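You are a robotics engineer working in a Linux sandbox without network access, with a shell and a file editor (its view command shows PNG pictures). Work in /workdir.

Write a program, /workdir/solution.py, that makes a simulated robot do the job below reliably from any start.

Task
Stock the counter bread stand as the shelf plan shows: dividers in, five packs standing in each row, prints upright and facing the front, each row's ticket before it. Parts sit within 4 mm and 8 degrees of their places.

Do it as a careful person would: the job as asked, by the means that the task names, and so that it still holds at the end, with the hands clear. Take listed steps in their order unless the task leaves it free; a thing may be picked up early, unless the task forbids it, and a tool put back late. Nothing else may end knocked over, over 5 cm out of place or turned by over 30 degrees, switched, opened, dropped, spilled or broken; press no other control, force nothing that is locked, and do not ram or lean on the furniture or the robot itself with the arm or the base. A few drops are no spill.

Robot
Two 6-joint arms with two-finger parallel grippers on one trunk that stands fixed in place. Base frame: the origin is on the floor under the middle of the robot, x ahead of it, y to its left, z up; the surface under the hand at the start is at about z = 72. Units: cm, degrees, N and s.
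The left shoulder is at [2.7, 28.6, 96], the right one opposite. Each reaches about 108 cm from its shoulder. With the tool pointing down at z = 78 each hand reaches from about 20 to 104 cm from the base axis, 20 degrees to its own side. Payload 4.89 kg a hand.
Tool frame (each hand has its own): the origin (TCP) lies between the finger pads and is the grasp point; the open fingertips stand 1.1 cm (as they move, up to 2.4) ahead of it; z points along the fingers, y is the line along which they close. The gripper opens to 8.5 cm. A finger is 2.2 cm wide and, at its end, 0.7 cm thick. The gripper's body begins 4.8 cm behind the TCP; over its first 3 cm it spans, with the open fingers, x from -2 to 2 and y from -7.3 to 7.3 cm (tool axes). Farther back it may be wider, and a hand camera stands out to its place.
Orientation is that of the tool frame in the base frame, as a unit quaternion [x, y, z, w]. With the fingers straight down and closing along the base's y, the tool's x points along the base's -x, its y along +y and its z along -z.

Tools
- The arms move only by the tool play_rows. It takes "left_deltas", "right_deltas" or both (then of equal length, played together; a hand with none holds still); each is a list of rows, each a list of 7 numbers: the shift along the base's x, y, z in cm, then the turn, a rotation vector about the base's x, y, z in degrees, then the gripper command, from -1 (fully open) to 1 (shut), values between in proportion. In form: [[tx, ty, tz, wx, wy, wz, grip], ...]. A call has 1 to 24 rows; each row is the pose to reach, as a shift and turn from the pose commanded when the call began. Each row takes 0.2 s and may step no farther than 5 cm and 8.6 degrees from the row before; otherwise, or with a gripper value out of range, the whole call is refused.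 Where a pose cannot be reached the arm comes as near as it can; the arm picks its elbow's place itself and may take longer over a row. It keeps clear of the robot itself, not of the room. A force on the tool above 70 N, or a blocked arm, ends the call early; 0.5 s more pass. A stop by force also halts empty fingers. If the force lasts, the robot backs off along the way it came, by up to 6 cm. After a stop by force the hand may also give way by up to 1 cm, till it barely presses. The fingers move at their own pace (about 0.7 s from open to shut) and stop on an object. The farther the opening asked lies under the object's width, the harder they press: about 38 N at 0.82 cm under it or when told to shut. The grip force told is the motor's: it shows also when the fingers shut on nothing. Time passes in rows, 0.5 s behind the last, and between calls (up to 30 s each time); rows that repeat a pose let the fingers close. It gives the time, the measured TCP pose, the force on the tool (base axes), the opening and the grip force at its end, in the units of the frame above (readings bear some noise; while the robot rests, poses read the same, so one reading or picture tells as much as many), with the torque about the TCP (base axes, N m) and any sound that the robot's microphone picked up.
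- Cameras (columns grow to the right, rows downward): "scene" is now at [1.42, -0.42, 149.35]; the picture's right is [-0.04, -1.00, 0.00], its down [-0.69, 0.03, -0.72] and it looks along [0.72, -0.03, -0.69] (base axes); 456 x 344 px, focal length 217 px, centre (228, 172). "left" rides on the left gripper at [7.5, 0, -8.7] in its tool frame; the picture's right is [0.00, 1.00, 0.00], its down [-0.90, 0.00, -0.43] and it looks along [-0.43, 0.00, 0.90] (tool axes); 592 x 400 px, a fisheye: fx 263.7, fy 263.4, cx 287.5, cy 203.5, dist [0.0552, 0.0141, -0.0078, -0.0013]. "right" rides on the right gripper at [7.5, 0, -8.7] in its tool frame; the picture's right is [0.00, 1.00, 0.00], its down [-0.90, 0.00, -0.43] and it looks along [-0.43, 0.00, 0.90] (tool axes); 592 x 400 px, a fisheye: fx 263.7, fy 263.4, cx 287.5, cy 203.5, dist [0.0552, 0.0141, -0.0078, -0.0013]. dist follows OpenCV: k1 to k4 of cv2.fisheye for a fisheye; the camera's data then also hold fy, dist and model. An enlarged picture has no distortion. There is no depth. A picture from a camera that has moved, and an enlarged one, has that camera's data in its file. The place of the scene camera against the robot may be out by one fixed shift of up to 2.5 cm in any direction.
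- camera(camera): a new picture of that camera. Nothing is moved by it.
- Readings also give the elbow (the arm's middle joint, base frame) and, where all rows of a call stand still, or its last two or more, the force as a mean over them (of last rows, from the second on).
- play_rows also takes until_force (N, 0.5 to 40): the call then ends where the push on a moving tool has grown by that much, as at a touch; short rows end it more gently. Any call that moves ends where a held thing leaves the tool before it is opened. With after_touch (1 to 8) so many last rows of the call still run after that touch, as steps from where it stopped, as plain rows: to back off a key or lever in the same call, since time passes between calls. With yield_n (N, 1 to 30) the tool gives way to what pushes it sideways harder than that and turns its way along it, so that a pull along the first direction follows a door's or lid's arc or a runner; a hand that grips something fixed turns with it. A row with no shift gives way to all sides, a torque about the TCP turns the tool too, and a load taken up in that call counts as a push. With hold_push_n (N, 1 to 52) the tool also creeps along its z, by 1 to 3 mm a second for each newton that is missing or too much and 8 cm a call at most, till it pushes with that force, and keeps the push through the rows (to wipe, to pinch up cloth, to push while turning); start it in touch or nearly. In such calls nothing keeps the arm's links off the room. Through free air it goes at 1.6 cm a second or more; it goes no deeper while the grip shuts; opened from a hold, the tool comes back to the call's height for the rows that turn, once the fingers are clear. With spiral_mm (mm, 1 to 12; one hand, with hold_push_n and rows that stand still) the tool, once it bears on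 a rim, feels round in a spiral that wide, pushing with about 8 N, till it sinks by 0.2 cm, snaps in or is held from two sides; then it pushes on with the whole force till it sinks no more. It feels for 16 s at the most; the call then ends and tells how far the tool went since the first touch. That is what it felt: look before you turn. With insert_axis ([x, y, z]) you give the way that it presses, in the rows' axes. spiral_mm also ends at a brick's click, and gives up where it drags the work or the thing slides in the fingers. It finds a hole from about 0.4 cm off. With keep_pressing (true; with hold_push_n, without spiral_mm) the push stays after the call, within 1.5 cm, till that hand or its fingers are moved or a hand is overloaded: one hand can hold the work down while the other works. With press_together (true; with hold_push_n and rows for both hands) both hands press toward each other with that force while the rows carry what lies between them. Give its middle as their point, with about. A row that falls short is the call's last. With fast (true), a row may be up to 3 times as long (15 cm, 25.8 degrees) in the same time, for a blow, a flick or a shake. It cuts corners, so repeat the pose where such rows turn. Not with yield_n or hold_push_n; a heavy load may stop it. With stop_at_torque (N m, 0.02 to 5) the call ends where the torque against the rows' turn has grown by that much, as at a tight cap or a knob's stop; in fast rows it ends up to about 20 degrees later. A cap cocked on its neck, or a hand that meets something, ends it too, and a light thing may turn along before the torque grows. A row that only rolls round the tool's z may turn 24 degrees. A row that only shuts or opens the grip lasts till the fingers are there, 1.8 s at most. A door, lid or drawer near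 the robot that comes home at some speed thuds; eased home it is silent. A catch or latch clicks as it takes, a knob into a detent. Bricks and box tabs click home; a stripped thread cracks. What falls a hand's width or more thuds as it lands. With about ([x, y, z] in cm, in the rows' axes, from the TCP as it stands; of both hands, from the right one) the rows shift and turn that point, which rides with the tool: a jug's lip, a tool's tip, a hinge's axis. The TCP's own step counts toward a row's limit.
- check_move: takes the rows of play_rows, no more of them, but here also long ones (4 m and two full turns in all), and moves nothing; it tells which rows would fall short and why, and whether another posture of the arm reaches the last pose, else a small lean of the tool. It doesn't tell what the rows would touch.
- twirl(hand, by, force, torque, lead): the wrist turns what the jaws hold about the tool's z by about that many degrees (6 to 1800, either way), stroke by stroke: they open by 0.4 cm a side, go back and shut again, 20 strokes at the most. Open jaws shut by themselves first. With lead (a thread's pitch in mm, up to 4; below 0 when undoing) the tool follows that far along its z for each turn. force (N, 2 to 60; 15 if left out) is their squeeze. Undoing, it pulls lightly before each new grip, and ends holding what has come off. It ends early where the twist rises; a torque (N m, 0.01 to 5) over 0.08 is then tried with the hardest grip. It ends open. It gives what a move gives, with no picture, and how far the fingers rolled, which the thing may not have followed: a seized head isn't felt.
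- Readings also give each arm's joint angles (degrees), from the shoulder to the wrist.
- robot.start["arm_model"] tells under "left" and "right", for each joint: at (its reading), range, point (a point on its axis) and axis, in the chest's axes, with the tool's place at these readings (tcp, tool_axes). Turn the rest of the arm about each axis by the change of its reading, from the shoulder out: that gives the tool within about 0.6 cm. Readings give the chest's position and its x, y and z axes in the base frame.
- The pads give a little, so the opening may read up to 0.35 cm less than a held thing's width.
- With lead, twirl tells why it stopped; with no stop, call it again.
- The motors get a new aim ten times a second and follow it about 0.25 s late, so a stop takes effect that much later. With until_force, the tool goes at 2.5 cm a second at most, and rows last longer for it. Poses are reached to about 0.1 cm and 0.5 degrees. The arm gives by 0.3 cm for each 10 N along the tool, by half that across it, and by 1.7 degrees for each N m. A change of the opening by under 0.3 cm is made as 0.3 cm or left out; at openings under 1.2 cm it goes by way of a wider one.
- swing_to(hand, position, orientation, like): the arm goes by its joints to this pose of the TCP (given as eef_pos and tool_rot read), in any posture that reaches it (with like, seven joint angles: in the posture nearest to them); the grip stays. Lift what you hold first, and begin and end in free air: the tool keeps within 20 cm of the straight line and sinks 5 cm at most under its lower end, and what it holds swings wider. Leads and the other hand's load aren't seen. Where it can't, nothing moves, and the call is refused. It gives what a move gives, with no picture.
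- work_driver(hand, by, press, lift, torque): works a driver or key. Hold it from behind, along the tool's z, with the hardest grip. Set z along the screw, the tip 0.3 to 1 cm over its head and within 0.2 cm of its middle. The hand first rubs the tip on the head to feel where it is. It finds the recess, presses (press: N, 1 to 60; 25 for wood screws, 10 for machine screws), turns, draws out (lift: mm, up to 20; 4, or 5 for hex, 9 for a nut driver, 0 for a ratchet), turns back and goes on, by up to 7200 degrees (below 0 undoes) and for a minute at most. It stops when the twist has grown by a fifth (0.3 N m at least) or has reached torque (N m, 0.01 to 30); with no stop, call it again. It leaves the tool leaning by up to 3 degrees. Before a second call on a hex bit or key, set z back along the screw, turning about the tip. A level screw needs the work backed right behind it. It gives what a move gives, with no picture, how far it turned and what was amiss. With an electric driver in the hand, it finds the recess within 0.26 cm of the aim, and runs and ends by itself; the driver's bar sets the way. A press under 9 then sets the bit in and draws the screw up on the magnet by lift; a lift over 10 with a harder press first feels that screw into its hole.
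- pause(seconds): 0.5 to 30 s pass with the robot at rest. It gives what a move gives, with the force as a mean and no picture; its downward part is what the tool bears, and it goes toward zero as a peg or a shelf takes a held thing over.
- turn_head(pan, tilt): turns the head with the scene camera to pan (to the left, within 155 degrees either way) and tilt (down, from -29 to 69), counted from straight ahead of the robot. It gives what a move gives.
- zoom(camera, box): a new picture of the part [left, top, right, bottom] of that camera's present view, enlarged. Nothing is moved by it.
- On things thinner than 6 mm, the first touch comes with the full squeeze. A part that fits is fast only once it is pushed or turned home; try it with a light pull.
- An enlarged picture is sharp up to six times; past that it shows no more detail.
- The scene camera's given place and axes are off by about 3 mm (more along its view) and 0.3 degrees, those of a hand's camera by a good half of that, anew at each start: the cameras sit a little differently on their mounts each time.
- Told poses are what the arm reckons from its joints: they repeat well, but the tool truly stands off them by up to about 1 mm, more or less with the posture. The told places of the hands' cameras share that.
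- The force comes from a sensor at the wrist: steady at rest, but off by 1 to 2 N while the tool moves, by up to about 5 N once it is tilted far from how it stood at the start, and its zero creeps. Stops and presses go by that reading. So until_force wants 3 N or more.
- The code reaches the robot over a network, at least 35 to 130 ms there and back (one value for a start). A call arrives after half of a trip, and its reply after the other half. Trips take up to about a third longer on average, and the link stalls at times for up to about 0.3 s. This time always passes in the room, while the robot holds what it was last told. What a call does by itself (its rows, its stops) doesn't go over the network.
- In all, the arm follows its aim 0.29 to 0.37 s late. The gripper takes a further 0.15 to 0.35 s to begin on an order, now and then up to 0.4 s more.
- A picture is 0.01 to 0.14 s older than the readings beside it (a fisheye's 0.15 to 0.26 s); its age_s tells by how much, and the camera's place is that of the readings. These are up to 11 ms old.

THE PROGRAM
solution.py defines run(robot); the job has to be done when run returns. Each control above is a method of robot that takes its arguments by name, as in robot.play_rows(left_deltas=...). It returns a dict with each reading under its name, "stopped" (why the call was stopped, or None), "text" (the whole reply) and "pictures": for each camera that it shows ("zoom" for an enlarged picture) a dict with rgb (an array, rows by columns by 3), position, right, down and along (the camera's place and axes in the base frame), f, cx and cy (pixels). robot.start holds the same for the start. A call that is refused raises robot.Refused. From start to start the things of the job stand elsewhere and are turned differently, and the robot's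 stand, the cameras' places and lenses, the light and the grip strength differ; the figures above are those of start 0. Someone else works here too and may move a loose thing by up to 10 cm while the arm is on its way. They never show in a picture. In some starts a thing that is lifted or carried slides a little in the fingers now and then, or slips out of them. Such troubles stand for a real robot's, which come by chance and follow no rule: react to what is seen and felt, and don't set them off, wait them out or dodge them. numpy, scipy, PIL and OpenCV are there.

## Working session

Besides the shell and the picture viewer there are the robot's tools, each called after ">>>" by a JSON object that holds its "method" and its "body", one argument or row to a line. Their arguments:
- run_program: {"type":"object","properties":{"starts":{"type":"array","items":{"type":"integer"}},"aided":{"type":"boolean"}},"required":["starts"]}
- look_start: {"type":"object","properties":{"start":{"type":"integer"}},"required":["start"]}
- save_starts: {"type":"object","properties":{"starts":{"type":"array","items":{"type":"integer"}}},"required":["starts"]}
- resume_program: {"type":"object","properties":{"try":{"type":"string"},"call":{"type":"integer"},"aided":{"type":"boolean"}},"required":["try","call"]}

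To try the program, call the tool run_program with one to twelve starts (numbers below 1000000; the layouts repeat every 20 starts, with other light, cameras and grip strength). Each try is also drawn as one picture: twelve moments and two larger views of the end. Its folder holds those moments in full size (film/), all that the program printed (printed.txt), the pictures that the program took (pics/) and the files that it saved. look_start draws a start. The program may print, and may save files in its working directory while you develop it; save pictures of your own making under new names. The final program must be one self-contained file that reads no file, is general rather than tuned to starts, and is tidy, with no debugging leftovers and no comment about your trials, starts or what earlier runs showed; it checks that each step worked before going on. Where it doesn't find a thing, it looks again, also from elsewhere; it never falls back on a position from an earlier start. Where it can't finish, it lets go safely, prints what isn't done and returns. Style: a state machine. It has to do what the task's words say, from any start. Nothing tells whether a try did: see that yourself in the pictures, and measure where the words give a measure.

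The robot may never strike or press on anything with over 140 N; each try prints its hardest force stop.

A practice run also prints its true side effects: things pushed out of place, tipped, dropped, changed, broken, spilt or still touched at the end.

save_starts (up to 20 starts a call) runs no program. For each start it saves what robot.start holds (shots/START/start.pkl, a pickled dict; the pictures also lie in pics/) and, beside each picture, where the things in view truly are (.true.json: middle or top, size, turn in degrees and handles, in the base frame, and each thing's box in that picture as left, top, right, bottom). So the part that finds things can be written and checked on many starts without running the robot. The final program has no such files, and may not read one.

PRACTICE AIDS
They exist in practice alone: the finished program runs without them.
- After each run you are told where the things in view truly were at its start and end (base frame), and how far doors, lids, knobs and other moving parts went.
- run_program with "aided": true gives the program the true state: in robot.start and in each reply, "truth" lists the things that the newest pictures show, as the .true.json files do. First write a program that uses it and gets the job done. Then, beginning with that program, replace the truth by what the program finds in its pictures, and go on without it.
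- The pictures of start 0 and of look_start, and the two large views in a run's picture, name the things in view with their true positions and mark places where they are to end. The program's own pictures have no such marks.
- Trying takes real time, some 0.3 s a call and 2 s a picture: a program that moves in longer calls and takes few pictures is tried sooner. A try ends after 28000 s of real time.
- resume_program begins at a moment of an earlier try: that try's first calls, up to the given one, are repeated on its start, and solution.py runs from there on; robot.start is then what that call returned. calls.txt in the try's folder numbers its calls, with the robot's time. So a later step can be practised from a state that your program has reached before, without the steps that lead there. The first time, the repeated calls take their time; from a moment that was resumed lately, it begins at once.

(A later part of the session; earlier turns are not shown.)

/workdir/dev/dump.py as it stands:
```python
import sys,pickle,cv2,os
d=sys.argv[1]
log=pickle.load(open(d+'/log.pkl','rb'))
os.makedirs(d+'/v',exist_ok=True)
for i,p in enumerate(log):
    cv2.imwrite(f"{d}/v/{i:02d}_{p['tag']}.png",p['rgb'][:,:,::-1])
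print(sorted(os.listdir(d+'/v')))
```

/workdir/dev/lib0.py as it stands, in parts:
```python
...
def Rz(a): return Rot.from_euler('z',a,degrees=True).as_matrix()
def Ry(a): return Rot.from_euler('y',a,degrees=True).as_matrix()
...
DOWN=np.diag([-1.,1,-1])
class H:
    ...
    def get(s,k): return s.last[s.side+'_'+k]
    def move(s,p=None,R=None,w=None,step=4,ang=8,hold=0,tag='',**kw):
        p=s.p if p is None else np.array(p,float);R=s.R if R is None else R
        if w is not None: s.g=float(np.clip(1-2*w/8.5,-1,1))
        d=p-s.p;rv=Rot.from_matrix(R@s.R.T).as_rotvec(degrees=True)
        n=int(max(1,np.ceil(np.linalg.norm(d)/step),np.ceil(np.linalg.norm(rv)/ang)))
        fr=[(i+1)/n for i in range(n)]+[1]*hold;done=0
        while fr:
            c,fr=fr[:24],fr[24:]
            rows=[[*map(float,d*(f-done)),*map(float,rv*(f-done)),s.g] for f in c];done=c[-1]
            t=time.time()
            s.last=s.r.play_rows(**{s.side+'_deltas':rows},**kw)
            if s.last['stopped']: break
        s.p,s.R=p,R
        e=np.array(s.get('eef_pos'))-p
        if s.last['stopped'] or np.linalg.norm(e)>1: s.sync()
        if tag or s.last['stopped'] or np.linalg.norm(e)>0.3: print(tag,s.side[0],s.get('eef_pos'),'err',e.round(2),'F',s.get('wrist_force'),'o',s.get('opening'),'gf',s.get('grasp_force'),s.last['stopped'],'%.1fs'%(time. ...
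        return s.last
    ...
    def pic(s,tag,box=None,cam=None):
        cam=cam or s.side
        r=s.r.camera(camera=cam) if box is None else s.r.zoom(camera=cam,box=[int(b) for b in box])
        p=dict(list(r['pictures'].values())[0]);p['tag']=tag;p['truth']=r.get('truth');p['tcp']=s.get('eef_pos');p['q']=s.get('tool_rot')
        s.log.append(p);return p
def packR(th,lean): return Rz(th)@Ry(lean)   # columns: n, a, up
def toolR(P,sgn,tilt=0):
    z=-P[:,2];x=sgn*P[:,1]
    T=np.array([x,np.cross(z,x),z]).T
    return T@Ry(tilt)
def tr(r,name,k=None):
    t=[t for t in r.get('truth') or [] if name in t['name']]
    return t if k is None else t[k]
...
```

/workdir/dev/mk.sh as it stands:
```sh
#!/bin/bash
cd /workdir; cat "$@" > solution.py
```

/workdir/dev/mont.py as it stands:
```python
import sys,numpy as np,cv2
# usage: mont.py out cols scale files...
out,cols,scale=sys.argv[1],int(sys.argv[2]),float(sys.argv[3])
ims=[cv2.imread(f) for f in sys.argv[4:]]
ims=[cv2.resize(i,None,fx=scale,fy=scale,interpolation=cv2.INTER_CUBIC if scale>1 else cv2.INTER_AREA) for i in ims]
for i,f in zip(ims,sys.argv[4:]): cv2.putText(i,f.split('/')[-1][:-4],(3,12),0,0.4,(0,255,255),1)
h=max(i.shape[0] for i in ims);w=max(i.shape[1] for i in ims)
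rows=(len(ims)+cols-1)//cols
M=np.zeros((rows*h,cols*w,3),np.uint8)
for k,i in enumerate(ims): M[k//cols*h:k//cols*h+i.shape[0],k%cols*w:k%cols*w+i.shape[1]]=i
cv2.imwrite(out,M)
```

View /workdir/dev/m.png

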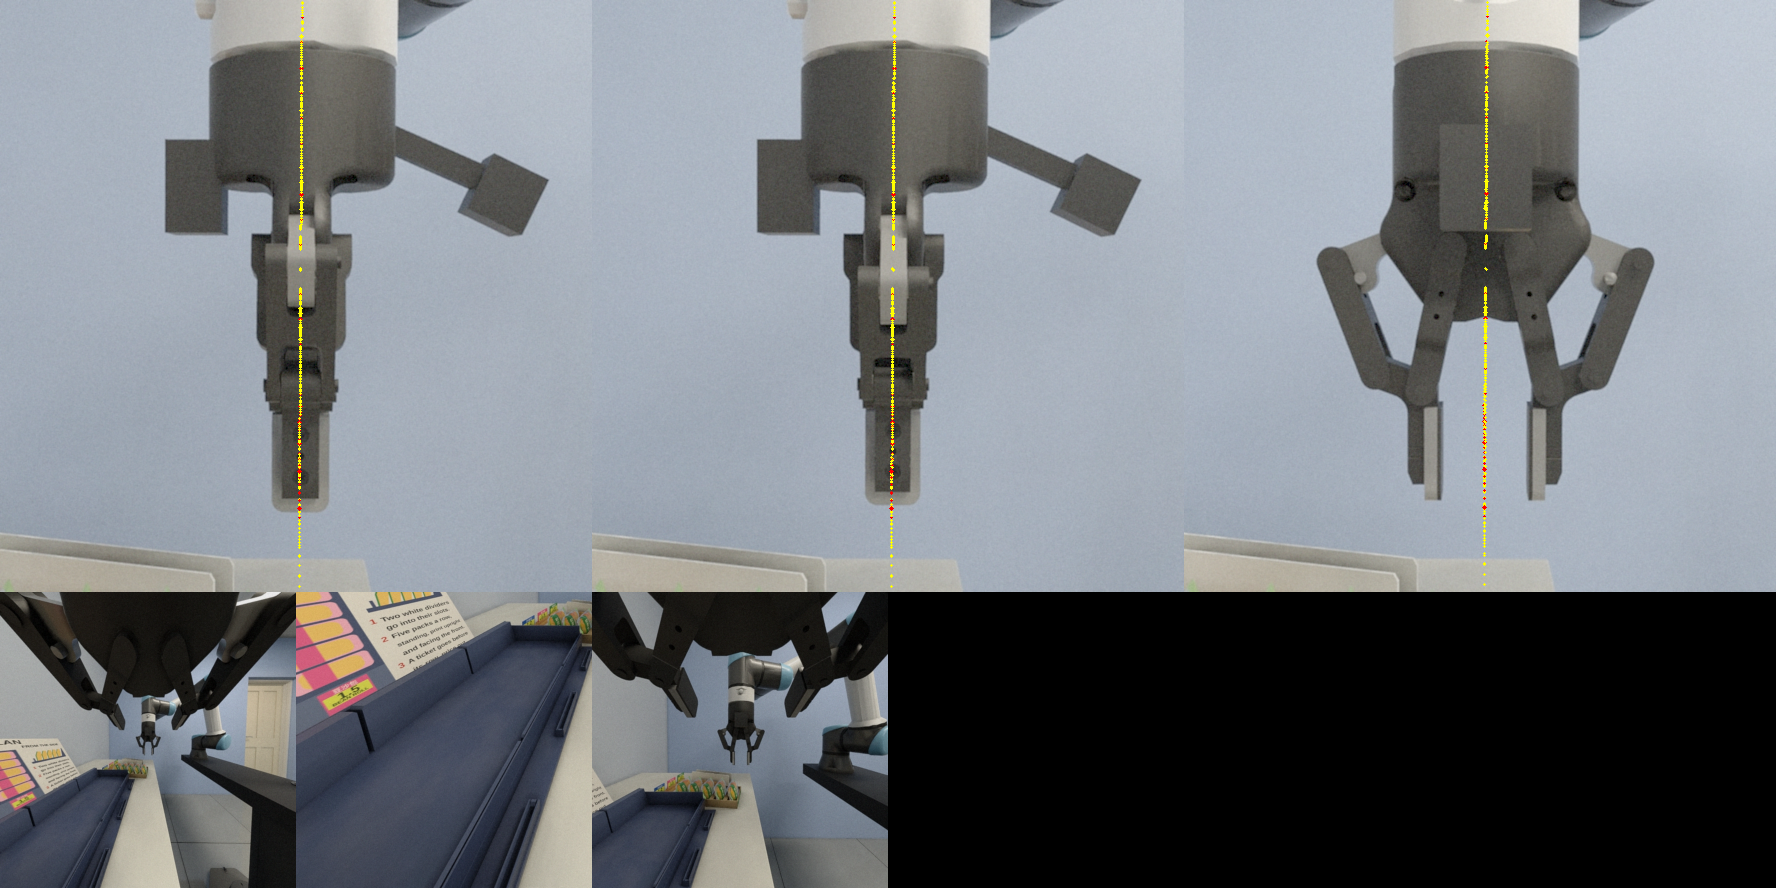

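```bash
cd /workdir && sed -i "s/s.last\['stopped'\],'%.1fs'%(time.time()-t))/(s.last['stopped'] or '')[:18]+(s.last['stopped'] or '')[30:60])/" dev/lib0.py && cat >> dev/lib0.py <<'E'
_o=None
def P_(*a):
    global _o
    _o=_o or open('res.txt','w');print(*a,file=_o,flush=True)
def rel(r,name,S=None):
    s=tr(r,'stand',0);Rs=Rz(s['yaw']+90);c=np.array(s['centre'][:2]+[72])
    return [(*(Rs.T@(np.array(t['centre'])-c)).round(1).tolist(),t['yaw']-s['yaw'],90-t['tilt']) for t in tr(r,name) if np.all(np.abs(Rs.T@(np.array(t['centre'])-c))[:2]<[14,19])]
WIDE=[118,33,458,373];NEAR=[178,110,398,330]
E
cat > dev/e5.py <<'E'
def run(robot):
    log=[];L=H(robot,'left',log);R=H(robot,'right',log);Z=np.array([0,0,1.])
    L.move([45,45,105])
    def stand(h):
        s=tr(h.last,'stand',0);return np.array(s['centre'][:2]+[72.]),s['yaw']+90
    try:
        c,th=stand(R);S=Rz(th)
        for dep in (0.4,1.5,2.5,3.5):
            R.move(c+S@[0,-15,6.6+2.4-dep],S@DOWN,w=0.0) if dep>1 else (R.move(c+S@[0,-15,20],S@DOWN,w=0),R.move(c+S@[0,-15,6.6+2.4-dep]))
            R.move(c+S@[0,-18.6,6.6+2.4-dep],step=0.15,until_force=3)
            P_('finger depth',dep,(S.T@(R.p-c)).round(2),R.get('wrist_force'),stand(R),R.last['stopped'] is not None)
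        R.move(c+S@[0,-15,20])
        for k in (0,1):
            t=tr(R.last,'divider',k);d=np.array(t['centre']);P=packR(t['yaw'],0)
            R.move(d+Z*14,toolR(P,-1),w=2.0,hold=1);R.pic('div_hover',WIDE)
            R.move(d+Z*2.2,step=2);R.move(w=0,hold=1);P_('div grip',R.get('opening'),R.get('grasp_force'),R.get('wrist_force'))
            R.move(d+Z*15,step=2)
            c,th=stand(R);S=Rz(th);g=c+S@[1.8,(6.3,-6.3)[k],2.3+2.5+2.2]
            R.move(g+Z*12,toolR(packR(th-90,0),-1));R.move(g+Z*6.5,hold=1);R.pic('div_over',WIDE);R.pic('div_over2',[88,0,488,400])
            R.move(g-Z*0.4,step=0.3,until_force=8);P_('div in',(R.p-g).round(2),R.get('wrist_force'),rel(R.last,'divider'),stand(R))
            R.move(w=2,hold=1);R.move(g+Z*12);P_('div rel',rel(R.last,'divider'),stand(R));R.pic('div_done',WIDE)
        for h,name,Y,sg,tilt,fl in ((R,'soft roll pack',12.6,1,0,-5),(L,'milk roll pack',0,-1,20,-5)):
            if h is L: R.move([45,-45,105])
            for k in range(5):
                t=tr(h.last,name,k);d=np.array(t['centre']);P=packR(t['yaw']+90,0);n=P[:,0];T=toolR(P,sg,tilt);G=P.T@T
                off=np.array([0,0,0.4+1.1*np.sin(np.radians(tilt))*0.6])-G[:,2]*2.25
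                g=d-0.6*n+P@off
                h.move(g+Z*13,T,w=5.5);h.move(g+Z*6,hold=1);h.pic('pk_hover',WIDE)
                h.move(g,step=1.5);f0=h.get('wrist_force');h.move(w=3.25,hold=1);P_('grip',f0,h.get('opening'),h.get('grasp_force'),h.get('wrist_force'),[(t['centre'],t['tilt']) for t in tr(h.last,name)[k:k+2]])
                h.pic('pk_grip',NEAR)
                h.move(g+Z*13,step=2);t=tr(h.last,name,k);P_('  lifted',(P.T@(np.array(t['centre'])-h.p)+off).round(2),90-t['tilt'],t['foot_top_z'],h.get('opening'),h.get('grasp_force'))
                c,th=stand(h);S=Rz(th);lean=fl if k<4 else -1
                P=packR(th,lean);b=c+S@[8.7-0.83-3.68*k,Y,2.3];g=b+P@([0,0,3.3]+off)
                h.move(g+Z*11,P@G);h.move(g+Z*7.5,hold=1);h.pic('pk_over',WIDE)
                h.move(g-Z*0.15,step=0.5,until_force=3);P_('  down',(h.p-g).round(2),h.get('wrist_force'),rel(h.last,name)[-2:])
                h.move(h.p-S[:,0]*0.2,w=4.0,hold=3);P_('  open',h.get('opening'),rel(h.last,name)[-2:])
                p=h.p.copy()
                h.move(p+Z*1.4+S[:,0]*0.6,step=0.4);h.move(p+Z*2.0+S[:,0]*2.2,step=0.4);P_('  nudged',h.get('wrist_force'),rel(h.last,name)[-2:])
                h.move(h.p+Z*8);P_('  left',rel(h.last,name));h.pic('pk_done',WIDE)
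        L.move([45,45,105])
        for name,Y,edge in (('soft roll ticket',12.6,0),('milk roll ticket',0,1)):
            t=tr(R.last,name,0);d=np.array(t['centre']);P=packR(t['yaw']+90,0)
            G=Ry(-35)@DOWN if edge else toolR(np.eye(3),1)
            off=np.array([0,0,1.0])-G[:,2]*0.6 if edge else np.array([0,0,2.7])
            g=d+P@off
            R.move(g+Z*14,P@G,w=6.6 if edge else 2);R.move(g+Z*6,hold=1);R.pic('tk_hover',WIDE)
            R.move(g,step=1.5);R.move(w=5.2 if edge else 0,hold=1);P_('tk',R.get('opening'),R.get('grasp_force'),R.get('wrist_force'),tr(R.last,name,0)['centre'],d);R.pic('tk_grip',NEAR)
            R.move(g+Z*13,step=2);t=tr(R.last,name,0);P_('  lifted',(P.T@(np.array(t['centre'])-R.p)+off).round(2),t['yaw'],t['tilt'])
            c,th=stand(R);S=Rz(th);g=c+S@([-12.25,Y,0.65+2.2]+off)
            R.move(g+Z*13,S@G);R.move(g+Z*2.5,hold=1);R.pic('tk_over',WIDE)
            R.move(g-Z*0.3,step=0.3,until_force=5);P_('  in',(R.p-g).round(2),R.get('wrist_force'),rel(R.last,'ticket'))
            R.move(w=6.6 if edge else 1.6,hold=1);R.move(g+Z*13);P_('  rel',rel(R.last,'ticket'),stand(R));R.pic('tk_done',WIDE)
        R.move([45,-45,105]);R.pic('end',[175,135,280,215],'scene')
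    finally:
        pickle.dump(log,open('log.pkl','wb'))
E
dev/mk.sh dev/lib0.py dev/e5.py
```

```text
(no output)
```

>>> {"method": "run_program", "body": {
  "starts": [7],
  "aided": true
}}

```text
start 7: the program ran to its end; ended at 392 s after 229 calls; force stops 0; side effects: none; picture: runs/008_start7/film.png
truly, at the start (base frame, cm): counter bread stand middle [70.8, -8.8, 76.0], turned -93.0 degrees; row divider middle [68.4, -53.5, 75.3], turned -70.0 degrees; row divider middle [69.6, -56.9, 75.3], turned -70.0 degrees; fresh soft roll pack middle [59.9, -40.7, 75.7], turned -88.0 degrees; fresh soft roll pack middle [65.1, -40.4, 75.7], turned -87.0 degrees; fresh soft roll pack middle [70.3, -40.1, 75.7], turned -87.0 degrees; fresh soft roll pack middle [75.5, -39.9, 75.7], turned -88.0 degrees; fresh soft roll pack middle [80.6, -39.6, 75.7], turned -88.0 degrees; soft roll ticket middle [88.4, -49.8, 75.0], turned -86.0 degrees; fresh milk roll pack middle [64.6, 37.5, 75.7], turned -98.0 degrees; fresh milk roll pack middle [69.7, 36.8, 75.7], turned -98.0 degrees; fresh milk roll pack middle [74.9, 36.1, 75.7], turned -98.0 degrees; fresh milk roll pack middle [80.0, 35.4, 75.7], turned -98.0 degrees; fresh milk roll pack middle [85.1, 34.8, 75.7], turned -99.0 degrees; milk roll ticket middle [87.3, -34.6, 75.0], turned -86.0 degrees; fresh bean roll pack middle [62.9, 25.1, 75.7], turned -98.0 degrees
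truly, at the end (base frame, cm): counter bread stand middle [70.8, -8.8, 76.0], turned -93.0 degrees; row divider middle [68.4, -53.5, 75.3], turned -70.0 degrees; row divider middle [72.3, -15.2, 76.9], turned -93.0 degrees; fresh soft roll pack middle [80.1, 3.5, 77.6], turned -91.0 degrees; fresh soft roll pack middle [76.4, 3.8, 77.6], turned -92.0 degrees; fresh soft roll pack middle [72.7, 4.0, 77.6], turned -92.0 degrees; fresh soft roll pack middle [68.9, 4.1, 77.6], turned -92.0 degrees; fresh soft roll pack middle [65.2, 4.0, 77.7], turned -93.0 degrees; soft roll ticket middle [59.3, 4.4, 75.0], turned -93.0 degrees; fresh milk roll pack middle [79.3, -9.2, 77.6], turned -91.0 degrees; fresh milk roll pack middle [75.6, -9.0, 77.7], turned -93.0 degrees; fresh milk roll pack middle [71.9, -8.7, 77.6], turned -93.0 degrees; fresh milk roll pack middle [68.0, -8.5, 77.5], turned -92.0 degrees; fresh milk roll pack middle [64.3, -8.5, 77.7], turned -95.0 degrees; milk roll ticket middle [58.6, -8.1, 75.0], turned -93.0 degrees; fresh bean roll pack middle [62.8, 25.1, 75.7], turned -98.0 degrees
 r [69.86, -26.37, 80.6] err [0.03 1.   0.  ] F [0.0, 0.5, 0.3] o 0.0 gf 17.1 stopped in row 21 : the force on the tool change
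 r [69.87, -26.21, 79.51] err [0.04 1.16 0.01] F [-0.3, 0.8, 0.1] o 0.0 gf 16.7 stopped in row 20 : the force on the tool change
 r [69.93, -26.2, 78.48] err [ 0.1   1.17 -0.02] F [-0.1, 0.4, 0.3] o 0.0 gf 16.8 stopped in row 20 : the force on the tool change
 r [69.94, -26.08, 77.54] err [0.11 1.29 0.04] F [-0.3, -0.1, 0.1] o 0.0 gf 16.8 stopped in row 19 : the force on the tool change
 r [68.32, -53.54, 85.65] err [-0.08 -0.04 -4.65] F [0.1, -0.3, 0.0] o 0.0 gf 17.0 stopped in row 5 ( the held thing left the tool;
 r [72.31, -15.2, 79.15] err [ 0.04 -0.01  0.55] F [0.1, -0.5, 2.1] o 0.28 gf 15.8 stopped in row 24 : the force on the tool change
 r [78.76, 3.42, 80.32] err [-0.04  0.02  0.24] F [0.0, -0.1, 1.0] o 3.48 gf 6.9 stopped in row 16 : the force on the tool change
 r [75.15, 3.59, 80.32] err [ 0.02 -0.    0.24] F [-0.2, -0.2, 0.9] o 3.48 gf 6.0 stopped in row 16 : the force on the tool change
 r [71.49, 3.8, 80.33] err [0.04 0.02 0.25] F [-0.1, 0.0, 1.0] o 3.48 gf 5.6 stopped in row 16 : the force on the tool change
 r [67.78, 3.97, 80.35] err [ 0.   -0.01  0.27] F [-0.5, -0.5, 0.6] o 3.48 gf 5.3 stopped in row 16 : the force on the tool change
 r [64.48, 4.09, 80.57] err [-0.04 -0.06  0.47] F [-0.4, 0.0, -0.1] o 3.4 gf 4.7 stopped in row 16 : the force on the tool change
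 l [78.24, -8.51, 80.43] err [ 0.07 -0.09  0.26] F [0.0, -0.2, -0.6] o 3.36 gf 2.0 stopped in row 16  the force on the tool changed
 l [74.52, -8.18, 80.37] err [0.02 0.04 0.2 ] F [-0.5, -0.3, -0.8] o 3.32 gf 1.6 stopped in row 16  the force on the tool changed
 l [70.82, -8.08, 80.47] err [-0.   -0.05  0.3 ] F [-0.3, -0.4, -0.4] o 3.32 gf 2.0 stopped in row 16  the force on the tool changed
 l [67.09, -7.8, 80.36] err [-0.06  0.04  0.19] F [-0.3, -0.7, -0.9] o 3.36 gf 2.0 stopped in row 16  the force on the tool changed
 l [63.96, -7.66, 80.73] err [0.07 0.01 0.54] F [-1.0, -0.6, 0.0] o 3.32 gf 1.9 stopped in row 16  the force on the tool changed
 r [59.23, 4.48, 77.79] err [0.   0.06 0.54] F [0.2, -0.5, 1.1] o 0.4 gf 17.4 stopped in row 10 : the force on the tool change
 r [58.21, -8.1, 77.56] err [-0.01  0.04  1.52] F [-1.8, 0.2, -0.1] o 5.6 gf 19.1 stopped in row 7 ( the force on the tool changed
```

```bash
cd /workdir; cat runs/008_start7/res.txt
```

```text
finger depth 0.4 [ -0.02 -17.6    8.6 ] [0.0, 0.5, 0.3] (array([70.8, -8.8, 72. ]), -3.0) True
finger depth 1.5 [ -0.02 -17.43   7.51] [-0.3, 0.8, 0.1] (array([70.8, -8.8, 72. ]), -3.0) True
finger depth 2.5 [  0.04 -17.42   6.48] [-0.1, 0.4, 0.3] (array([70.8, -8.8, 72. ]), -3.0) True
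finger depth 3.5 [  0.05 -17.3    5.54] [-0.3, -0.1, 0.1] (array([70.8, -8.8, 72. ]), -3.0) True
div grip 0.28 15.8 [-0.4, -0.2, 0.6]
div in [ 0.   0.  -0.4] [0.0, -0.2, 0.2] [] (array([70.8, -8.8, 72. ]), -3.0)
div rel [] (array([70.8, -8.8, 72. ]), -3.0)
div grip 0.28 16.3 [-0.1, -0.3, 0.5]
div in [ 0.04 -0.01  0.15] [0.1, -0.5, 2.1] [(1.8, -6.3, 4.9, 0.0, 90)] (array([70.8, -8.8, 72. ]), -3.0)
div rel [(1.8, -6.3, 4.9, 0.0, 90)] (array([70.8, -8.8, 72. ]), -3.0)
grip [-0.2, -0.5, 0.2] 3.48 6.5 [-0.1, -0.4, 0.0] [([59.2, -40.7, 75.7], 84), ([65.0, -40.4, 75.7], 75)]
  lifted [-0.1   0.02 -0.  ] 6 [85.3, 92.2] 3.48 6.3
  down [-0.04  0.02  0.09] [0.0, -0.1, 1.0] [(7.5, 12.6, 5.7, 1.0, 1)]
  open 4.0 [(7.1, 12.7, 5.7, 2.0, -1)]
  nudged [-0.3, -0.2, -0.1] [(8.6, 12.8, 5.6, 2.0, 24)]
  left [(8.6, 12.8, 5.6, 2.0, 24)]
grip [-0.1, -0.3, 0.7] 3.44 5.3 [0.1, -0.4, 0.4] [([64.2, -40.4, 75.7], 87), ([70.1, -40.1, 75.7], 75)]
  lifted [-0.1   0.02 -0.  ] 3 [85.3, 92.1] 3.44 4.9
  down [ 0.02 -0.    0.09] [-0.2, -0.2, 0.9] [(8.6, 12.8, 5.6, 2.0, 24), (3.8, 12.6, 5.7, 1.0, -1)]
  open 4.0 [(8.6, 12.8, 5.6, 2.0, 24), (3.8, 12.6, 5.7, 1.0, -1)]
  nudged [-0.8, 0.1, 0.9] [(8.6, 12.8, 5.6, 2.0, 25), (5.0, 12.7, 5.7, 1.0, 18)]
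  left [(8.6, 12.8, 5.6, 2.0, 25), (4.9, 12.7, 5.7, 0.0, 18)]
grip [-0.1, -0.7, 0.0] 3.48 5.9 [-0.2, -0.4, -0.1] [([69.4, -40.2, 75.7], 87), ([75.3, -39.9, 75.7], 75)]
  lifted [-0.1  -0.08 -0.  ] 3 [85.3, 92.1] 3.48 6.1
  down [0.04 0.02 0.1 ] [-0.1, 0.0, 1.0] [(4.9, 12.7, 5.7, 0.0, 18), (0.1, 12.6, 5.7, 2.0, -2)]
  open 4.0 [(4.9, 12.7, 5.7, 0.0, 18), (0.1, 12.6, 5.7, 2.0, -1)]
  nudged [-0.9, 0.1, 0.2] [(4.8, 12.7, 5.6, 0.0, 27), (1.0, 12.6, 5.7, 2.0, 15)]
  left [(8.6, 12.8, 5.6, 2.0, 25), (4.8, 12.7, 5.6, 0.0, 27), (1.0, 12.6, 5.7, 2.0, 15)]
grip [0.2, 0.0, 0.2] 3.48 5.7 [0.2, 0.1, 2.5] [([74.6, -39.9, 75.7], 87), ([80.3, -39.6, 75.7], 74)]
  lifted [-0.2   0.03 -0.  ] 3 [85.3, 92.1] 3.44 5.4
  down [ 0.   -0.01  0.12] [-0.5, -0.5, 0.6] [(1.0, 12.6, 5.7, 2.0, 15), (-3.6, 12.6, 5.7, 2.0, -1)]
  open 4.0 [(1.0, 12.6, 5.7, 2.0, 15), (-3.6, 12.6, 5.7, 2.0, -1)]
  nudged [-1.3, -0.4, 0.6] [(1.1, 12.6, 5.6, 0.0, 27), (-2.7, 12.7, 5.7, 2.0, 15)]
  left [(8.6, 12.8, 5.6, 2.0, 25), (4.8, 12.7, 5.6, 0.0, 27), (1.0, 12.6, 5.6, 0.0, 27), (-2.7, 12.7, 5.7, 1.0, 15)]
grip [-0.3, -0.5, 0.4] 3.48 5.6 [-0.2, -0.3, -0.1] [([79.6, -39.7, 75.7], 84)]
  lifted [-0.1  -0.08 -0.1 ] 4 [85.2, 92.1] 3.44 4.7
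  down [-0.04 -0.06  0.32] [-0.4, 0.0, -0.1] [(-2.7, 12.7, 5.7, 1.0, 15), (-7.0, 12.5, 5.8, 3.0, 1)]
  open 3.96 [(-2.6, 12.7, 5.7, 1.0, 18), (-7.1, 12.4, 5.7, 2.0, -1)]
  nudged [-0.8, -0.3, -0.1] [(-2.7, 12.7, 5.6, 0.0, 28), (-6.4, 12.5, 5.7, 0.0, 14)]
  left [(8.6, 12.8, 5.6, 2.0, 25), (4.8, 12.7, 5.6, 1.0, 26), (1.1, 12.7, 5.6, 1.0, 25), (-2.7, 12.7, 5.6, 0.0, 28), (-6.4, 12.5, 5.7, 0.0, 14)]
grip [0.2, -0.8, -0.3] 3.36 1.7 [0.3, -0.6, -0.3] [([64.0, 37.6, 75.7], 89), ([69.7, 36.8, 75.7], 75)]
  lifted [-0.01  0.02  0.  ] 1 [85.3, 92.0] 3.36 1.9
  down [ 0.07 -0.09  0.11] [0.0, -0.2, -0.6] [(7.6, -0.0, 5.7, 1.0, -4)]
  open 4.04 [(7.6, -0.0, 5.7, 1.0, -2)]
  nudged [-1.5, -0.4, -0.5] [(8.7, 0.1, 5.7, 0.0, 18)]
  left [(8.7, 0.1, 5.7, 0.0, 18)]
grip [-0.3, -1.7, 0.0] 3.32 1.8 [-0.1, -1.7, 0.5] [([69.0, 36.9, 75.7], 92), ([74.9, 36.1, 75.7], 76)]
  lifted [-0.11  0.    0.1 ] -2 [85.4, 92.1] 3.32 2.2
  down [0.02 0.04 0.05] [-0.5, -0.3, -0.8] [(8.7, 0.1, 5.7, 0.0, 18), (3.8, -0.0, 5.7, 2.0, -7)]
  open 4.04 [(8.7, 0.1, 5.7, 0.0, 18), (3.9, 0.0, 5.7, 1.0, -4)]
  nudged [-0.8, -0.2, -0.4] [(8.4, 0.0, 5.5, 2.0, 30), (4.7, 0.0, 5.7, -2.0, 21)]
  left [(8.4, 0.0, 5.5, 2.0, 30), (4.7, 0.0, 5.7, -2.0, 23)]
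grip [0.1, -0.8, -0.2] 3.32 1.9 [-0.1, -0.6, 0.3] [([74.2, 36.2, 75.7], 90), ([80.0, 35.4, 75.7], 76)]
  lifted [-0.11  0.    0.1 ] 0 [85.4, 92.1] 3.32 2.1
  down [-0.   -0.05  0.15] [-0.3, -0.4, -0.4] [(4.7, 0.0, 5.7, -2.0, 23), (0.1, 0.0, 5.7, 2.0, -5)]
  open 4.04 [(4.7, 0.0, 5.7, -2.0, 23), (0.2, 0.1, 5.7, 2.0, -2)]
  nudged [-0.9, -1.4, -0.3] [(4.6, 0.0, 5.5, 0.0, 32), (0.9, 0.0, 5.7, -2.0, 19)]
  left [(8.5, 0.0, 5.5, 2.0, 30), (4.6, 0.0, 5.5, 0.0, 31), (0.8, 0.0, 5.7, -2.0, 19)]
grip [-0.8, -1.4, -0.4] 3.32 2.0 [-0.7, -1.3, 0.0] [([79.3, 35.5, 75.7], 90), ([85.0, 34.8, 75.7], 74)]
  lifted [-0.21 -0.01  0.  ] 0 [85.4, 92.0] 3.32 2.0
  down [-0.06  0.04  0.04] [-0.3, -0.7, -0.9] [(0.8, 0.0, 5.7, -2.0, 19), (-3.6, 0.0, 5.7, 1.0, -5)]
  open 4.04 [(0.8, 0.0, 5.7, -2.0, 19), (-3.5, -0.1, 5.7, 1.0, -3)]
  nudged [-0.7, -0.4, -0.6] [(0.6, 0.1, 5.4, 1.0, 35), (-3.2, -0.1, 5.6, -1.0, 27)]
  left [(8.5, 0.0, 5.5, 2.0, 30), (4.6, 0.1, 5.5, 1.0, 30), (0.6, 0.1, 5.4, 1.0, 35), (-3.2, -0.1, 5.6, -1.0, 27)]
grip [-0.2, -0.6, -0.1] 3.32 1.8 [0.2, -0.6, 1.0] [([84.4, 34.9, 75.7], 91)]
  lifted [-0.01  0.    0.  ] -1 [85.4, 92.0] 3.32 2.1
  down [0.07 0.01 0.39] [-1.0, -0.6, 0.0] [(-2.9, -0.1, 5.6, -1.0, 24), (-6.9, -0.1, 5.9, 2.0, -2)]
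  open 4.0 [(-2.9, -0.1, 5.6, -2.0, 24), (-7.0, -0.1, 5.7, 1.0, -2)]
  nudged [-1.6, -0.3, -0.2] [(-2.8, 0.1, 5.5, 0.0, 33), (-6.5, -0.0, 5.7, -3.0, 19)]
  left [(8.5, 0.0, 5.6, 2.0, 30), (4.8, 0.1, 5.7, 0.0, 22), (1.1, 0.2, 5.6, 0.0, 26), (-2.8, 0.1, 5.5, 0.0, 32), (-6.6, -0.0, 5.7, -2.0, 19)]
tk 0.4 17.4 [-0.9, -0.6, 0.2] [88.4, -49.8, 75.0] [ 88.4 -49.8  75. ]
  lifted [-0.1   0.01 -0.  ] -86.0 0
  in [0.   0.06 0.24] [0.2, -0.5, 1.1] [(-12.3, 12.6, 3.0, 0.0, 90)]
  rel [(-12.3, 12.6, 3.0, 0.0, 90)] (array([70.8, -8.8, 72. ]), -3.0)
tk 5.6 20.5 [-1.5, 0.5, 4.8] [87.3, -34.6, 75.0] [ 87.3 -34.6  75. ]
  lifted [-0.1   0.01 -0.2 ] -85.0 0
  in [-0.01  0.04  1.22] [-1.8, 0.2, -0.1] [(-12.2, 12.6, 3.0, 0.0, 90), (-12.2, 0.1, 3.9, 1.0, 90)]
  rel [(-12.2, 12.6, 3.0, 0.0, 90), (-12.2, 0.1, 3.0, 0.0, 90)] (array([70.8, -8.8, 72. ]), -3.0)
```

```bash
cd /workdir && python3 dev/dump.py runs/008_start7 >/dev/null; python3 dev/mont.py dev/m.png 4 0.75 runs/008_start7/v/{04,06,07,12,13,14,19,32,33,38,50,56}*
```

```text
(no output)
```

View /workdir/dev/m.png

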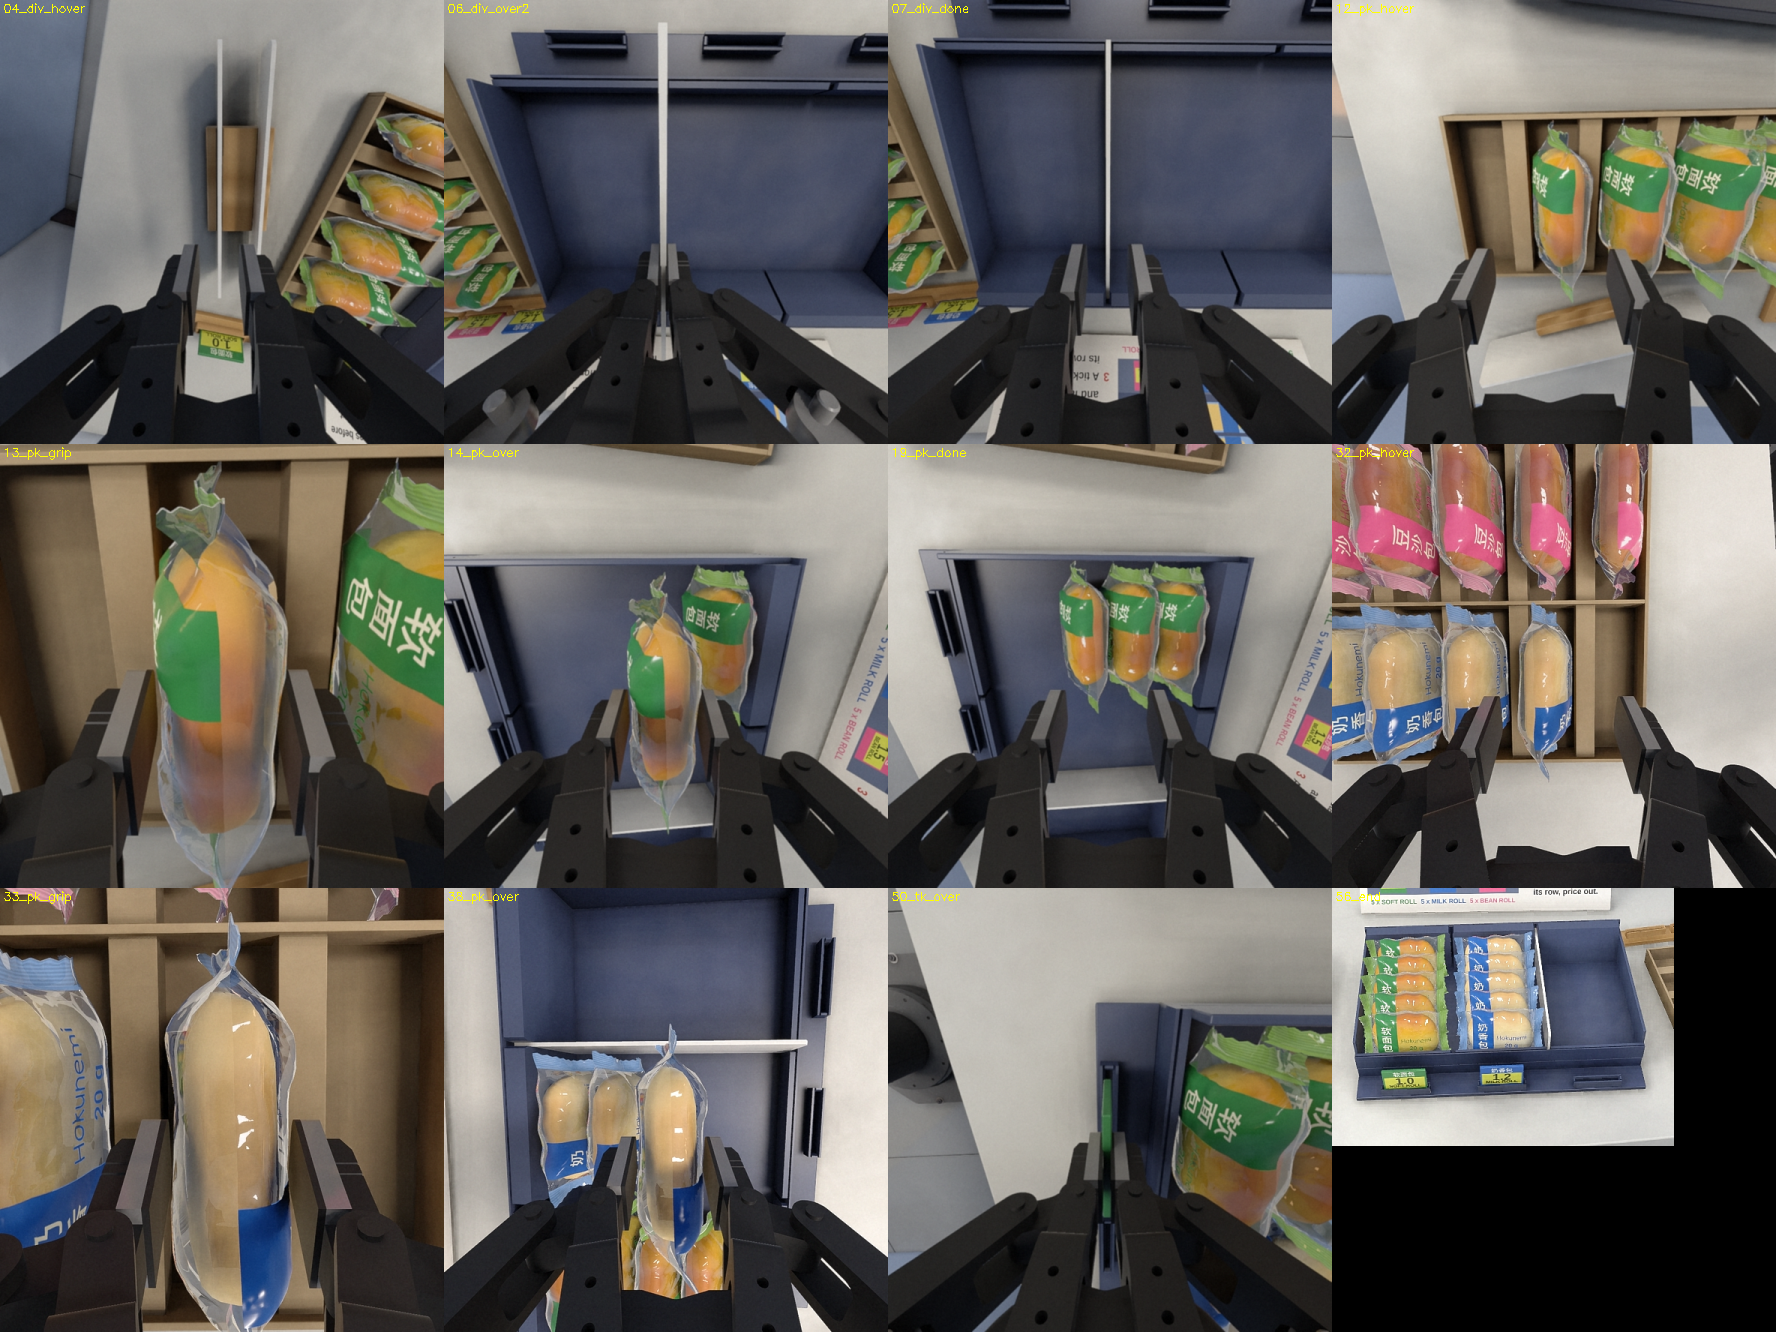

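```bash
mkdir -p /workdir/dev/src && cd /workdir && cat > dev/src/a_base.py <<'E'
"""Stocks the counter bread stand: dividers, then packs, then tickets.

Lengths are in cm and angles in degrees; a pose is a 4 x 4 matrix in the base frame.
The axes of the stand and of every part: x to its back, y to its left, z to its top.
"""
import itertools

import cv2
import numpy as np
from scipy import ndimage
from scipy.spatial.transform import Rotation

TABLE_Z = 72.0
UP = np.array([0.0, 0.0, 1.0])


# ---------------------------------------------------------------- poses

def shift(x=0.0, y=0.0, z=0.0):
    pose = np.eye(4)
    pose[:3, 3] = x, y, z
    return pose


def twist(vector):
    """The pose made of a shift (first three numbers) and a rotation vector (last three)."""
    pose = shift(*vector[:3])
    pose[:3, :3] = cv2.Rodrigues(np.radians(np.asarray(vector[3:], float)))[0]
    return pose


def untwist(pose):
    return np.concatenate([pose[:3, 3], Rotation.from_matrix(pose[:3, :3]).as_rotvec(degrees=True)])


def turn(x=0.0, y=0.0, z=0.0):
    return twist([0, 0, 0, x, y, z])


def frame(x_axis, z_axis, origin=(0, 0, 0)):
    """The pose with this z axis, and with its x axis as near to the given one as can be."""
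    z_axis = unit(z_axis)
    y_axis = unit(np.cross(z_axis, x_axis))
    pose = shift(*origin)
    pose[:3, :3] = np.column_stack([np.cross(y_axis, z_axis), y_axis, z_axis])
    return pose


def unit(vector):
    vector = np.asarray(vector, float)
    return vector / np.maximum(np.linalg.norm(vector, axis=-1, keepdims=True), 1e-9)


def inverse(pose):
    return np.linalg.inv(pose)


def apply(pose, points):
    return np.asarray(points, float) @ pose[:3, :3].T + pose[:3, 3]


def heading(pose):
    """The turn about the vertical, taken from the pose's y axis."""
    return np.degrees(np.arctan2(-pose[0, 1], pose[1, 1]))


def levelled(pose):
    return shift(*pose[:3, 3]) @ turn(z=heading(pose))


def apart(first, second):
    """Distance and angle between two poses."""
    between = untwist(inverse(first) @ second)
    return np.linalg.norm(between[:3]), np.linalg.norm(between[3:])


E
cat > dev/src/d_hand.py <<'E'
# ---------------------------------------------------------------- arms and hands

FULL_OPENING = 8.5
FINGERS_DOWN = frame([-1, 0, 0], [0, 0, -1])
CAMERA_ON_TOOL = frame([0, 1, 0], [-0.43, 0, 0.903], [7.5, 0, -8.7])
TRAVEL_Z = TABLE_Z + 18.0


def tip_reach(opening):
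    """How far the fingertips stand ahead of the TCP."""
    return float(np.interp(opening, [0, 2, 3.5, 5, 6.5, 8.5], [2.38, 2.36, 2.25, 2.03, 1.72, 1.1]))


class Arm:
    """Closed-form kinematics of one arm in its elbow-up posture; the left mirrors the right."""

    def __init__(self, model, chest):
        points, axes = np.array(model["point"]), np.array(model["axis"])
        self.mirror = np.array([1.0, np.sign(axes[0][2]), 1.0])
        self.base = points[0] + chest
        self.upper = np.linalg.norm(np.cross(points[3] - points[1], axes[1]))
        self.fore = np.linalg.norm(np.cross(points[4] - points[3], axes[1]))
        self.offset = abs((points[5] - points[0]) @ axes[1])
        self.wrist = abs((points[6] - points[5]) @ axes[5])
        self.tool = abs((model["tcp"] - points[5]) @ axes[6])

    def solve(self, tool):
        """Angles that fix the tool's orientation (pan, pitch, swing, roll), and the reach to spare."""
        x_axis, z_axis = tool[:3, 0] * self.mirror, tool[:3, 2] * self.mirror
        wrist = (tool[:3, 3] - self.base) * self.mirror - self.tool * z_axis
        radius = np.sqrt(max(wrist[0] ** 2 + wrist[1] ** 2 - self.offset ** 2, 1.0))
        pan = np.arctan2(wrist[1], wrist[0]) - np.arctan2(self.offset, radius)
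        back = turn(z=-np.degrees(pan))[:3, :3]
        x_axis, z_axis = back @ x_axis, back @ z_axis
        pitch = np.arctan2(-z_axis[0], -z_axis[2])
        link = np.array([np.cos(pitch), 0, -np.sin(pitch)])
        roll = np.arctan2(z_axis @ np.cross(x_axis, link), -link @ x_axis)
        stretch = np.hypot(radius - self.wrist * link[0], wrist[2] - self.wrist * link[2])
        angles = np.degrees([pan, pitch, np.arccos(np.clip(z_axis[1], -1, 1)), roll])
        return angles, min(self.upper + self.fore - stretch, stretch - 22.0)

    def reaches(self, tool, spare=0.5):
        (pan, _, swing, roll), left_over = self.solve(tool)
        return left_over >= spare and abs(roll) < 170 and 20 < swing < 160 and abs(pan) < 75

    def orientation(self, angles):
        pan, pitch, swing, roll = angles
        axes = (turn(z=pan) @ turn(y=pitch) @ turn(x=-swing) @ turn(y=roll))[:3, :3]
        return frame(-axes[:, 0] * self.mirror, axes[:, 1] * self.mirror)


class Link:
    """The robot, with its newest readings kept at hand."""

    def __init__(self, robot):
        self.robot = robot
        self.readings = dict(robot.start)

    def call(self, control, **arguments):
        reply = getattr(self.robot, control)(**arguments)
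        self.readings.update(reply)
        return reply


class Hand:
    """One arm with its gripper. Moves return why they were stopped, or None."""

    def __init__(self, link, side):
        self.link, self.side = link, side
        self.arm = Arm(link.readings["arm_model"][side], np.array(link.readings["chest position"]))
        self.asked = self.opening
        self.rest = shift(38, 1.24 * self.arm.base[1], TABLE_Z + 32) @ FINGERS_DOWN

    def reading(self, name):
        return self.link.readings[f"{self.side}_{name}"]

    @property
    def pose(self):
        pose = shift(*self.reading("eef_pos"))
        pose[:3, :3] = Rotation.from_quat(self.reading("tool_rot")).as_matrix()
        return pose

    @property
    def opening(self):
        return self.reading("opening")

    @property
    def squeeze(self):
        return self.reading("grasp_force")

    @property
    def force(self):
        return np.array(self.reading("wrist_force"))

    def play(self, poses, opening=None, **options):
        """Plays one row for each pose, in as few calls as it takes."""
        if opening is not None:
            self.asked = opening
        grip = float(np.clip(1 - 2 * self.asked / FULL_OPENING, -1, 1))
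        origin = self.pose
        for first in range(0, len(poses), 24):
            batch = poses[first:first + 24]
            rows = [[*(pose[:3, 3] - origin[:3, 3]).tolist(), *untwist(pose @ inverse(origin))[3:].tolist(), grip]
                    for pose in batch]
            stopped = self.link.call("play_rows", **{f"{self.side}_deltas": rows}, **options)["stopped"]
            if stopped:
                return stopped
            origin = batch[-1]
        return None

    def line(self, start, end, step):
        """Poses on a straight line, with the wrist turning the way that its joints allow."""
        first, last = self.arm.solve(start)[0], self.arm.solve(end)[0]
        distance, angle = apart(start, end)
        count = int(max(1, np.ceil(distance / step), np.ceil(angle / 8)))
        while True:
            poses = [shift(*(start[:3, 3] + share * (end[:3, 3] - start[:3, 3])))
                     @ self.arm.orientation(first + share * (last - first))
                     for share in np.linspace(0, 1, count + 1)]
            if all(apart(a, b)[1] < 8.3 for a, b in zip(poses, poses[1:])):
                return poses[1:]
            count += 1 + count // 8

    def follow(self, legs, opening=None, **options):
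        """Goes through the legs, each a goal pose and the length of a row on the way there."""
        poses, start = [], self.pose
        for end, step in legs:
            poses += self.line(start, end, step)
            start = end
        return self.play(poses, opening, **options)

    def go(self, goal, step=3.0, opening=None, **options):
        return self.follow([(goal, step)], opening, **options)

    def travel(self, goal, opening=None):
        """Goes up, across and down, so that the hand passes over all that stands on the counter."""
        legs = [(shift(z=TRAVEL_Z - pose[2, 3]) @ pose, step)
                for pose, step in ((self.pose, 2.5), (goal, 4.5)) if pose[2, 3] < TRAVEL_Z - 0.5]
        stopped = self.follow(legs + [(goal, 2.5 if goal[2, 3] < TRAVEL_Z - 0.5 else 4.5)], opening)
        distance, angle = apart(self.pose, goal)
        if not stopped and (distance > 0.5 or angle > 1.5):
            stopped = self.go(goal)
        return stopped

    def grip(self, opening):
        return self.play([self.pose], opening)

    def park(self):
        if apart(self.pose, self.rest)[0] > 2:
            return self.travel(self.rest)
        return None

    def viewpoint(self, target, distance, yaw):
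        """A pose within reach from which the camera sees the target as steeply as it can, or None."""
        outward = unit((target - self.arm.base) * [1, 1, 0])
        for slant in range(0, 61, 5):
            tool = twist([0, 0, 0, *(slant * np.cross(outward, UP))]) @ turn(z=yaw) @ FINGERS_DOWN
            sight = apply(tool @ CAMERA_ON_TOOL @ turn(x=15), [0, 0, distance])
            tool = shift(*(target - sight)) @ tool
            if self.arm.reaches(tool, 1.0) and tool[2, 3] > TABLE_Z + 14:
                return tool
        return None


E
cat > dev/e6.py <<'E'
import pickle
def run(robot):
    link=Link(robot);H={s:Hand(link,s) for s in ('left','right')};L,R=H['left'],H['right'];log=[]
    T=robot.start['truth']
    def tp(name,k=0):
        t=[t for t in T if name in t['name']][k];return shift(*t['centre'])@turn(z=t['yaw']+90)
    def pic(tag,cam,box=None):
        r=link.call('zoom',camera=cam,box=[int(b) for b in box]) if box is not None else link.call('camera',camera=cam)
        p=dict(list(r['pictures'].values())[0]);p.update(tag=tag,cam=cam,truth=r.get('truth'),hands={s:(h.pose,h.opening) for s,h in H.items()});log.append(p);return p
    WIDE=[118,33,458,373];BIG=[88,0,488,400]
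    try:
        L.park();R.park()
        p=pic('scene','scene')
        pic('s0','scene',[60,50,396,260])
        for i,b in enumerate(([80,110,200,230],[165,70,295,168],[165,130,295,228],[250,110,380,230])): pic('s%d'%(i+1),'scene',b)
        S=tp('stand')
        for h in (L,R):
            for yaw in ((90,0,-90) if h is L else (-90,0,90)):
                h.travel(h.viewpoint(S[:3,3],32,yaw));pic('cal',h.side,BIG)
            G=frame([0,1,0],[0,0,-1],[-0.6,0,2.65])
            for name,k in ((('milk roll pack',0),('bean roll pack',0),('milk roll pack',3)) if h is L else (('soft roll pack',1),)):
                h.travel(shift(z=7)@tp(name,k)@G,5.5);pic(name[:4]+str(k),h.side,WIDE)
            if h is L: L.park()
        R.travel(shift(z=12)@tp('divider')@FINGERS_DOWN,2.0);pic('div','right',BIG)
        c=(tp('ticket',0)+tp('ticket',1))[:3,3]/2
        R.travel(R.viewpoint(c,25,0),8.5);pic('tick','right',WIDE)
    finally: pickle.dump(log,open('log.pkl','wb'))
E
dev/mk.sh dev/src/a_base.py dev/src/d_hand.py dev/e6.py; python3 - <<'E'
import pickle,sys;sys.path.insert(0,'/workdir')
from solution import *
d=pickle.load(open('/workdir/shots/0/start.pkl','rb'))
class R: start=d
l=Link(R)
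for s in ('left','right'):
    h=Hand(l,s);print(vars(h.arm),h.arm.solve(h.pose),apart(shift(*h.pose[:3,3])@h.arm.orientation(h.arm.solve(h.pose@turn(10,20,30))[0]),h.pose@turn(10,20,30)),h.arm.solve(h.rest))
print(h.arm.solve(shift(96.95,-30,84)@turn(z=90)@FINGERS_DOWN))
E
```

```text
{'mirror': array([ 1., -1.,  1.]), 'base': array([ 5.99, 42.  , 95.98]), 'upper': np.float64(42.50083175005877), 'fore': np.float64(39.19818274644522), 'offset': np.float64(13.397430999999997), 'wrist': np.float64(10.006109000000002), 'tool': np.float64(24.209265000000002)} (array([13.91270888, -0.        , 90.        , 13.91270888]), np.float64(19.888698311672684)) (np.float64(3.972054645195637e-15), np.float64(1.1274326800003937e-14)) (array([-41.00829364,  -0.        ,  90.        , -41.00829364]), np.float64(16.338483902311474))
{'mirror': array([1., 1., 1.]), 'base': array([  5.99, -42.  ,  95.98]), 'upper': np.float64(42.503113277061715), 'fore': np.float64(39.20677883782464), 'offset': np.float64(13.397097000000002), 'wrist': np.float64(9.996355000000003), 'tool': np.float64(24.196165)} (array([-7.42868902, -0.        , 90.        , -7.42868902]), np.float64(27.037951598897358)) (np.float64(1.2809491335957507e-14), np.float64(4.075316574677173e-15)) (array([-41.0076717,  -0.       ,  90.       , -41.0076717]), np.float64(16.332835792876416))
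(array([ -0.88096075,  -0.        ,  90.        , -90.88096075]), np.float64(0.022880189985130528))
```

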